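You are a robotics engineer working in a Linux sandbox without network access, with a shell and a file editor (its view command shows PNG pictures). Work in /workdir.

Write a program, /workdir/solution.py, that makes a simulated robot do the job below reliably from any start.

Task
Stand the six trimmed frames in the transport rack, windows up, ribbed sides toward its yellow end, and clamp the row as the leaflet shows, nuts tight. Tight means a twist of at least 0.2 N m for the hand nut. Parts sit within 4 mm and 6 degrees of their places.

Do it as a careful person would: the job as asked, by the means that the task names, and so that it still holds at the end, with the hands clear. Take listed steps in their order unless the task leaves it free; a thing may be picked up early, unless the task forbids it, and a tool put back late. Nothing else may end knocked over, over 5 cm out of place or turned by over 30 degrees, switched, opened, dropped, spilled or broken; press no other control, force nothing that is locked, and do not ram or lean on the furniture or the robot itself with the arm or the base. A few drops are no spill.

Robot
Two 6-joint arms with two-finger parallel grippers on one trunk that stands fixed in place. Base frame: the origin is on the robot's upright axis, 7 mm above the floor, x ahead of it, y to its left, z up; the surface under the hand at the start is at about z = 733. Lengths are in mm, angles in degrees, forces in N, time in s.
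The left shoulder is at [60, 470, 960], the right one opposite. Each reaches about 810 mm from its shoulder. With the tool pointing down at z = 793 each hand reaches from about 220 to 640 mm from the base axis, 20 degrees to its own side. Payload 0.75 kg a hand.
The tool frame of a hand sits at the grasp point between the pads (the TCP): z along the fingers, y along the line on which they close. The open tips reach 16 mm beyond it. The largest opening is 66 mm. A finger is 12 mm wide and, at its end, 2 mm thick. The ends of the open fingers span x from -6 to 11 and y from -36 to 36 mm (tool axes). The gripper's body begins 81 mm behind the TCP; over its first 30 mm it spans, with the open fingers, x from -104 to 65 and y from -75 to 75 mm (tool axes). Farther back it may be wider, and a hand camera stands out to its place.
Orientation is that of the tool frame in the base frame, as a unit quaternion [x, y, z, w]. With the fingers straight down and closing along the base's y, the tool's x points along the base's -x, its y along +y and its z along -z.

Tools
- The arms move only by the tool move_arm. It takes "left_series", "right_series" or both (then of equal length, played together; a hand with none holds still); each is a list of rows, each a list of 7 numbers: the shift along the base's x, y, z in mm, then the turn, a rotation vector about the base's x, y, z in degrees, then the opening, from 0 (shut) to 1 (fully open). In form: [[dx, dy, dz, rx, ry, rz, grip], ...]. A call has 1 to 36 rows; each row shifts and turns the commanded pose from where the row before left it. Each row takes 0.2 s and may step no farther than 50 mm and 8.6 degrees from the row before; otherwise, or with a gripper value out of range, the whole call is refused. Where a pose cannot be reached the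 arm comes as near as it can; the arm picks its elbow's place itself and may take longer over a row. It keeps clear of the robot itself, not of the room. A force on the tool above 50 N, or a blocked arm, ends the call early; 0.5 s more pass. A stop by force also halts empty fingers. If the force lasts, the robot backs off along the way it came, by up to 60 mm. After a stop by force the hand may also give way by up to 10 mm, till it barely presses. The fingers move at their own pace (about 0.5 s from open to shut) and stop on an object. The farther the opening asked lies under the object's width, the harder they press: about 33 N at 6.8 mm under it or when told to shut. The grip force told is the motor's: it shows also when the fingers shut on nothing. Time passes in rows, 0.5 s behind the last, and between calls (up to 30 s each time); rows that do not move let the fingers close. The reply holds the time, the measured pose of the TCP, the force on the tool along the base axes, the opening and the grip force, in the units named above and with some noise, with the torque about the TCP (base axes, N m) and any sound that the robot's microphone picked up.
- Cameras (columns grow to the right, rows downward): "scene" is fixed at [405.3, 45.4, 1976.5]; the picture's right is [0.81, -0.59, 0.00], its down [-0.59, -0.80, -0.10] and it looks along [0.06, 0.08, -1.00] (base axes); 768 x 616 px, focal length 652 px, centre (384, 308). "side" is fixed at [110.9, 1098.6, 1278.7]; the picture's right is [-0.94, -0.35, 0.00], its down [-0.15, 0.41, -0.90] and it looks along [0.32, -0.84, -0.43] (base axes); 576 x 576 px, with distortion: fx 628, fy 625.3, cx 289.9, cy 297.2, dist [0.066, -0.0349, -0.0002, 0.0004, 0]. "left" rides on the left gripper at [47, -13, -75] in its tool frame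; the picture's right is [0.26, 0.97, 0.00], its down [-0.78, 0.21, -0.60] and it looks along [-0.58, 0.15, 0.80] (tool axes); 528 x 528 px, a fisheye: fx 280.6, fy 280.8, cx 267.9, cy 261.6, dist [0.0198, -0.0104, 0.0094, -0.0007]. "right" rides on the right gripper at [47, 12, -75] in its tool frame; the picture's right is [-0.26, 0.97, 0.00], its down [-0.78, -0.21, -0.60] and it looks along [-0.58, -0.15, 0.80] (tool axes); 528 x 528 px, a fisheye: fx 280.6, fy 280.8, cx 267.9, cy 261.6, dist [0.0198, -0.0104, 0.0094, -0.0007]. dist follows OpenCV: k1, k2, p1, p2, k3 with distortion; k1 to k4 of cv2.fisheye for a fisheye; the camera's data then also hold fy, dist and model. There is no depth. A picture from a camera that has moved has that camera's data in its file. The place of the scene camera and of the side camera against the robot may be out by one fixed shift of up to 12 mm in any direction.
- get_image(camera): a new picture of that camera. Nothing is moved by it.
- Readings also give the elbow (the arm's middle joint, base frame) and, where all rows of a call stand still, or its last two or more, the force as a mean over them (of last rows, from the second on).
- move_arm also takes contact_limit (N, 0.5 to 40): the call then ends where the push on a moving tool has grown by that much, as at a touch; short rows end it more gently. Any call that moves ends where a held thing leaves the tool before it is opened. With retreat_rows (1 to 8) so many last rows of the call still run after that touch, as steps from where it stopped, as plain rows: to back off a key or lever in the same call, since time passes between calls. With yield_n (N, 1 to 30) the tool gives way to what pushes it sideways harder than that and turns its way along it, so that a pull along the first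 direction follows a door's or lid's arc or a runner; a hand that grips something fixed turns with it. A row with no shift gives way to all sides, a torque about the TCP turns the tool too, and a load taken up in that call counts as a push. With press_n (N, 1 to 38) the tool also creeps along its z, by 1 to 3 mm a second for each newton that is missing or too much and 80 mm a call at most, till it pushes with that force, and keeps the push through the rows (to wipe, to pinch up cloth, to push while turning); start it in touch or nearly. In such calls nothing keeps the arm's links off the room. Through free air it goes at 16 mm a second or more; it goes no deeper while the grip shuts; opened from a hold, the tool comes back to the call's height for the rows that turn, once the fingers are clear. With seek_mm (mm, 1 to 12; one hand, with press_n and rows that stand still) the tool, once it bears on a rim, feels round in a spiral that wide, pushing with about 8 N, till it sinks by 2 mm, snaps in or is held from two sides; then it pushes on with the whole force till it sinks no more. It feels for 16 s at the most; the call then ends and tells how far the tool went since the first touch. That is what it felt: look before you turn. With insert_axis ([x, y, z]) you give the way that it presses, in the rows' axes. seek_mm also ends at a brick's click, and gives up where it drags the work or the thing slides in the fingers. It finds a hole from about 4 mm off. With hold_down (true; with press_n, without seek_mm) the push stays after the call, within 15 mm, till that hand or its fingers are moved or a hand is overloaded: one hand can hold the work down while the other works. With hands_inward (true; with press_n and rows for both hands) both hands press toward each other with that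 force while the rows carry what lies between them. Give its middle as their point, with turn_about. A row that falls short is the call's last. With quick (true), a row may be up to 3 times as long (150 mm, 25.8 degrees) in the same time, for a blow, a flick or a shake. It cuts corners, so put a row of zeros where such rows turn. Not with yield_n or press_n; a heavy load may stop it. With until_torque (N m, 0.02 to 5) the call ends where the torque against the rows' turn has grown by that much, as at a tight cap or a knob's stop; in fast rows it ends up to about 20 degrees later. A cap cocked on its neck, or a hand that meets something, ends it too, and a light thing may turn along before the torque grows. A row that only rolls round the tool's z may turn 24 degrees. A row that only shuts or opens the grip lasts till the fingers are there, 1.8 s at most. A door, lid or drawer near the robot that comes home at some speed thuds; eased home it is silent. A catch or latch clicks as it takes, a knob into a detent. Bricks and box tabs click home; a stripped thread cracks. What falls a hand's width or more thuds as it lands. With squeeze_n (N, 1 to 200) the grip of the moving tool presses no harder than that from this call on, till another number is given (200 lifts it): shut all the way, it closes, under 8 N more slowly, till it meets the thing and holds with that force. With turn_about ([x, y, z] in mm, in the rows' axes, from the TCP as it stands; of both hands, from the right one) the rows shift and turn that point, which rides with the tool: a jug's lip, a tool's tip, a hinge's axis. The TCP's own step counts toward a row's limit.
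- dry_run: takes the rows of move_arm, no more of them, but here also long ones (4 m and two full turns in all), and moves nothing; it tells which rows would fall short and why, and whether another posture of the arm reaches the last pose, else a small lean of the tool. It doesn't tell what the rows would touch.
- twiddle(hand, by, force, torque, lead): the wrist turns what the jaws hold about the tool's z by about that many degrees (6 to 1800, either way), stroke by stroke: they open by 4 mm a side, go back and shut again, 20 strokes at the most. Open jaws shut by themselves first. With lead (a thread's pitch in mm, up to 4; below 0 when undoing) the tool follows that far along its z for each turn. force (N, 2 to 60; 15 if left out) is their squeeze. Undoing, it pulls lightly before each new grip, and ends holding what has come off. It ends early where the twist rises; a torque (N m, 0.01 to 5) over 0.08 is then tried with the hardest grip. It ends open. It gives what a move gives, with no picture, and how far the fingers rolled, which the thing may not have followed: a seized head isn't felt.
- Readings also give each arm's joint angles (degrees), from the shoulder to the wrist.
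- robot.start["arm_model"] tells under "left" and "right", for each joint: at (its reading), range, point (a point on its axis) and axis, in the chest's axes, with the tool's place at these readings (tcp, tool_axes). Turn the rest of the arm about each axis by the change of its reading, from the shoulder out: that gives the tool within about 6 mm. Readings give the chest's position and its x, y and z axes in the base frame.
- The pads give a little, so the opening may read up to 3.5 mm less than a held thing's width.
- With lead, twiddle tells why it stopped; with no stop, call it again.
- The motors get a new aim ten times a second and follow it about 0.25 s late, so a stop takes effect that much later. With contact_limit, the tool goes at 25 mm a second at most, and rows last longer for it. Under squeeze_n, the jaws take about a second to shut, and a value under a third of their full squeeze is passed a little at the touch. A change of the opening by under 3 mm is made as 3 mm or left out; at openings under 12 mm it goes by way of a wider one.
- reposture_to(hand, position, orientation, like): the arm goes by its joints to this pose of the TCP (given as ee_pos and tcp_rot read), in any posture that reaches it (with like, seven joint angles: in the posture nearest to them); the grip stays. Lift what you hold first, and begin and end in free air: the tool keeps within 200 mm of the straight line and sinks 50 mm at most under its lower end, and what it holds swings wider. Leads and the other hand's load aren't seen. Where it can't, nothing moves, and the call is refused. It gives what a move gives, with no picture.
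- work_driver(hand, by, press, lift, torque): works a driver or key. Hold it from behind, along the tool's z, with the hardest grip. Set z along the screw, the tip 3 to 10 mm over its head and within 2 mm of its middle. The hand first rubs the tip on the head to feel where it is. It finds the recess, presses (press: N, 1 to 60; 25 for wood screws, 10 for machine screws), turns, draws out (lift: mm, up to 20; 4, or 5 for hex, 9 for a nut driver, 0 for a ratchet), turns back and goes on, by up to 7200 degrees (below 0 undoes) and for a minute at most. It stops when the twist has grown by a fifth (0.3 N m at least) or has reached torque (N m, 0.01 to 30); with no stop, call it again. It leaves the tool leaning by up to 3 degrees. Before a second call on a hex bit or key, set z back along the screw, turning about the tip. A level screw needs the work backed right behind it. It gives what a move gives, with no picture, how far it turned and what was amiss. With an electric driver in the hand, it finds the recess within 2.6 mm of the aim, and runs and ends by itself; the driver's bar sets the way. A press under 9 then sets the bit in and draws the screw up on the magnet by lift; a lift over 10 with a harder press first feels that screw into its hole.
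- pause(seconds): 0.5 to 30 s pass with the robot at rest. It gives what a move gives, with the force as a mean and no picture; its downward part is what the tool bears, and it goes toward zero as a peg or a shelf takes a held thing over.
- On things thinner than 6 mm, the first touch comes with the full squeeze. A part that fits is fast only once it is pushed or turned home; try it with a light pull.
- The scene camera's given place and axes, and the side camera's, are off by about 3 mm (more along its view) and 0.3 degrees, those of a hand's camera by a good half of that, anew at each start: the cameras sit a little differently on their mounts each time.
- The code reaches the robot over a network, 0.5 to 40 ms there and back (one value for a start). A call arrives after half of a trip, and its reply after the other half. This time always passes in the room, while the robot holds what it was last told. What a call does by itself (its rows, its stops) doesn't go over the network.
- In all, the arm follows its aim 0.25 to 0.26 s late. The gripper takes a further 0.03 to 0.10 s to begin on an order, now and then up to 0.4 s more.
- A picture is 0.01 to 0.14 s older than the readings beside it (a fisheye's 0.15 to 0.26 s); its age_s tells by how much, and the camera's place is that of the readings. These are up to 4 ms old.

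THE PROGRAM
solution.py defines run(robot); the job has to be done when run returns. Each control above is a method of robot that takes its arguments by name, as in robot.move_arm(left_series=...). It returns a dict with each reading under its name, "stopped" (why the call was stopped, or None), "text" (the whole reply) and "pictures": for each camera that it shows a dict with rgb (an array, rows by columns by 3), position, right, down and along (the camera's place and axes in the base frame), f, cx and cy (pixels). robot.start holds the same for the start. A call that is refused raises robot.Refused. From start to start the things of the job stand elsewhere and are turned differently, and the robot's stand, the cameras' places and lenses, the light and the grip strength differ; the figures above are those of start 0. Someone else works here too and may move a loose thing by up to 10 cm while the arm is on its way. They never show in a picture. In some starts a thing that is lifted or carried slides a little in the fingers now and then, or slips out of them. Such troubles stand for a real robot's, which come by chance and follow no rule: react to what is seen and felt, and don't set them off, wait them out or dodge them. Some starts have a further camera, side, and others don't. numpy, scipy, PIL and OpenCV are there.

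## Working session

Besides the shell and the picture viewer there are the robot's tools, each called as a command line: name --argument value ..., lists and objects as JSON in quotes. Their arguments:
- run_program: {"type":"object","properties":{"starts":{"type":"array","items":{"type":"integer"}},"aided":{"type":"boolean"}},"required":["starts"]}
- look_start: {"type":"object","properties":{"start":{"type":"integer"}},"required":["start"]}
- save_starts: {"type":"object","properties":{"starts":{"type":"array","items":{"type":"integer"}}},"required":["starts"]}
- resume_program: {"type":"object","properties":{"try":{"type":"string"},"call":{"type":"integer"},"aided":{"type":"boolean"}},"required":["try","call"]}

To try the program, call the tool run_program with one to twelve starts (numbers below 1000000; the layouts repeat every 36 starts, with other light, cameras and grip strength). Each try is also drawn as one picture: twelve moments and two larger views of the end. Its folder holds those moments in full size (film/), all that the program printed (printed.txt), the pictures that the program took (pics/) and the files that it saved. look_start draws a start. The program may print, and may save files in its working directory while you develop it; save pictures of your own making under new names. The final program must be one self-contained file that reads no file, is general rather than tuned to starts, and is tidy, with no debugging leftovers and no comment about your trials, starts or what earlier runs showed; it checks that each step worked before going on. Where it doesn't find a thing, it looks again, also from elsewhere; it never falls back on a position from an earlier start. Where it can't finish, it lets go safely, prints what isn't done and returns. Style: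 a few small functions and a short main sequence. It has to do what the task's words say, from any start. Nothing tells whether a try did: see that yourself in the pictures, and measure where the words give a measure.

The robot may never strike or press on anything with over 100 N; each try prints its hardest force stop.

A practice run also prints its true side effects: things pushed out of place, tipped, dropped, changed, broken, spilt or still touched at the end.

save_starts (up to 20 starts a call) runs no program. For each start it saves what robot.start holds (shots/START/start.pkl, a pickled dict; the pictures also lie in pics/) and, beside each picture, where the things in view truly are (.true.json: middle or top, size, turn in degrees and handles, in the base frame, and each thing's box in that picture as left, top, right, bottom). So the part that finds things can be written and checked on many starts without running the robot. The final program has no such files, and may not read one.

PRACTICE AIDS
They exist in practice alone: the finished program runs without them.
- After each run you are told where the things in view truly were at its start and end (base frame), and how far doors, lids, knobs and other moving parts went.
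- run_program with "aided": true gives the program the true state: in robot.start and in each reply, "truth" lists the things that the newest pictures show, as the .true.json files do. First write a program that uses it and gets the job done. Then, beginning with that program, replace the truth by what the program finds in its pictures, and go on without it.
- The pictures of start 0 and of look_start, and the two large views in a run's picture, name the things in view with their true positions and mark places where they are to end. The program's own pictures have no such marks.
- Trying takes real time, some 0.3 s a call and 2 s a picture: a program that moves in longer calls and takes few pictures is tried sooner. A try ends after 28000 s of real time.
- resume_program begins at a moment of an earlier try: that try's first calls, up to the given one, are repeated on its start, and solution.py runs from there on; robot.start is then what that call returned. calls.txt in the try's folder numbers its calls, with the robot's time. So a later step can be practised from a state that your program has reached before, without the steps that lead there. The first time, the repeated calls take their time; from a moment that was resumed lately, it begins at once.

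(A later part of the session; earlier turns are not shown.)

View /workdir/dev/m.png

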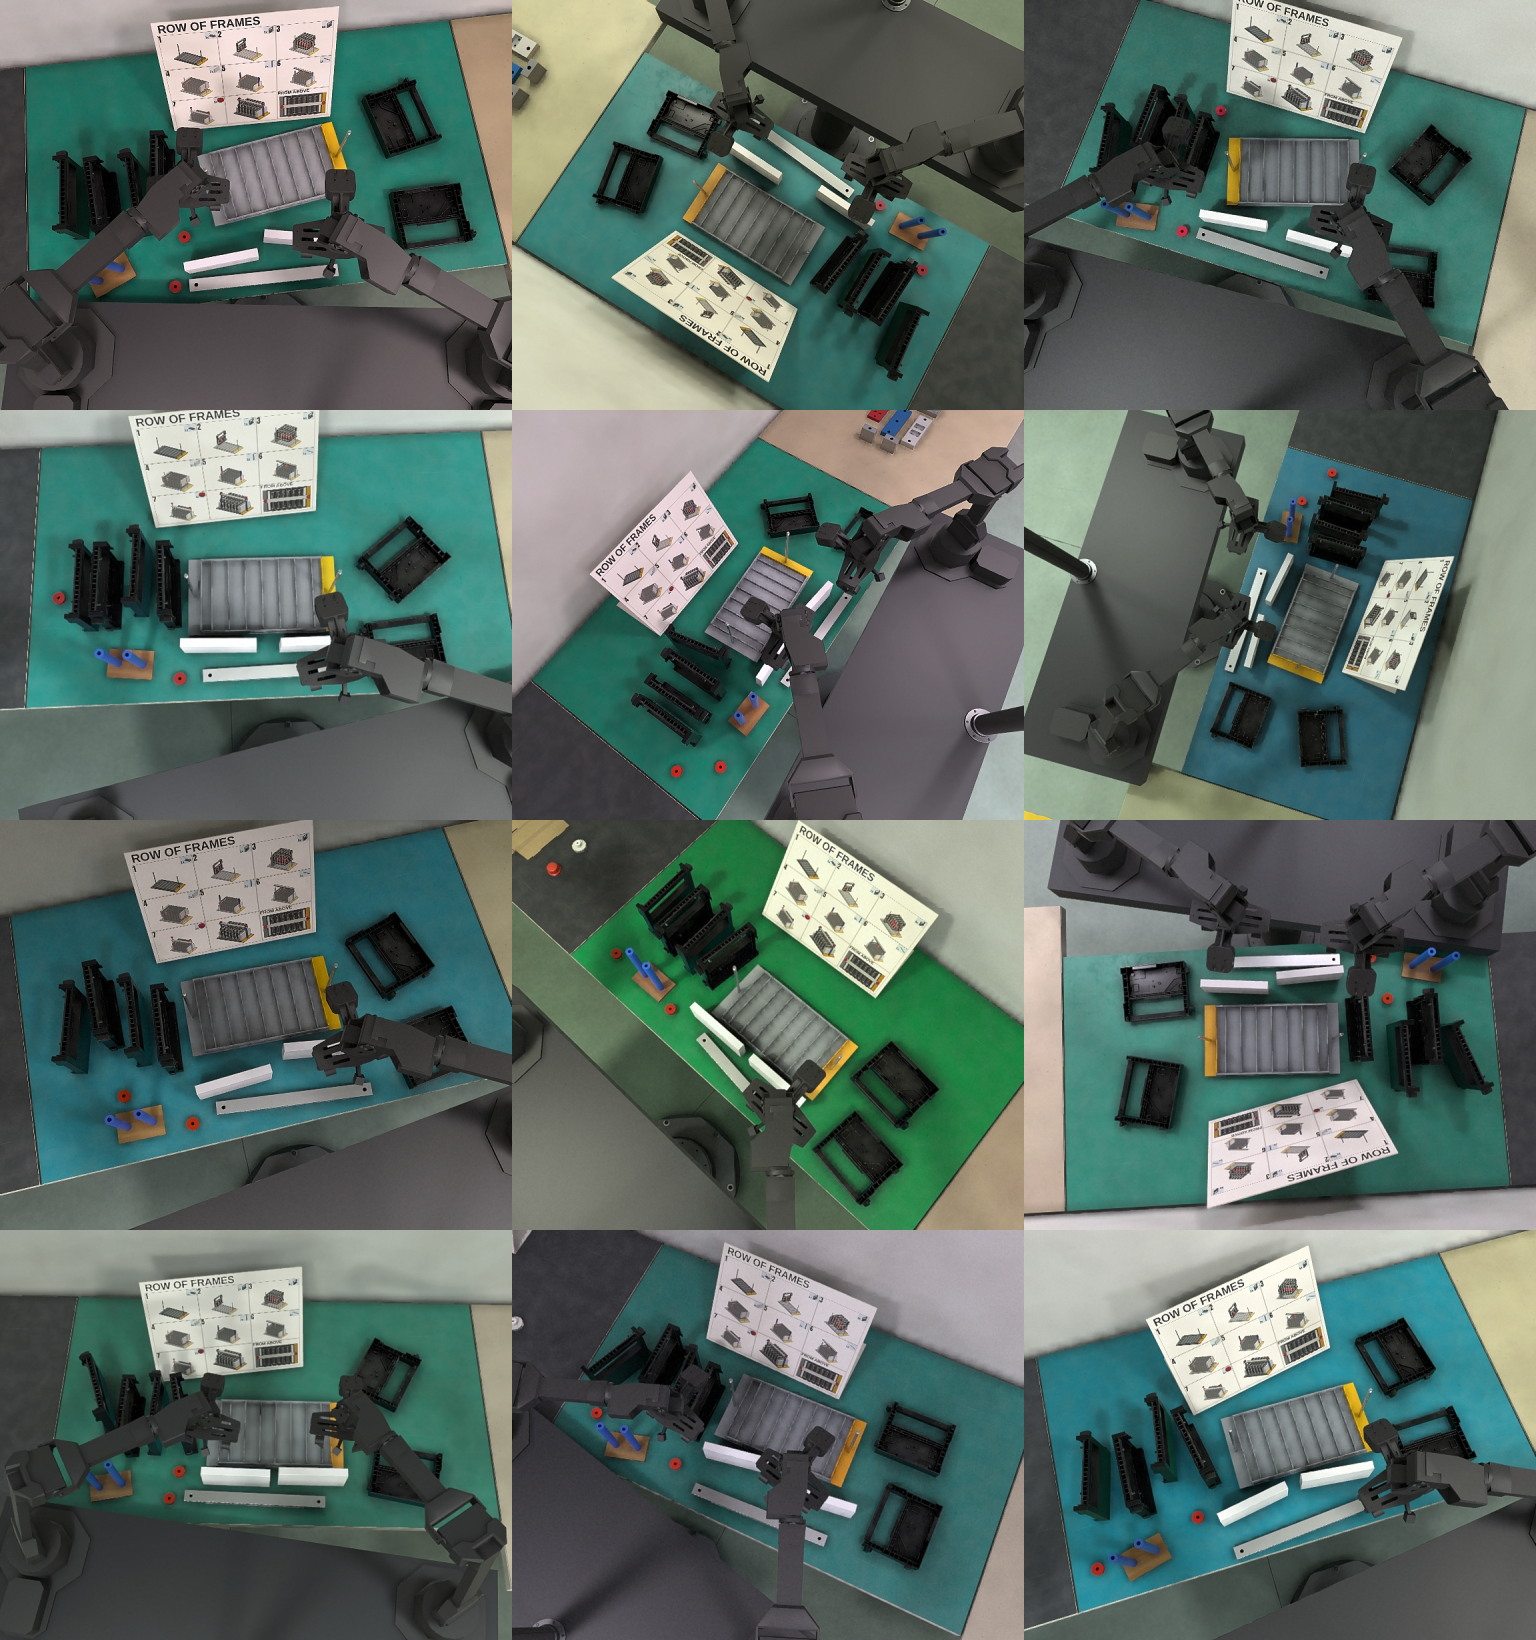

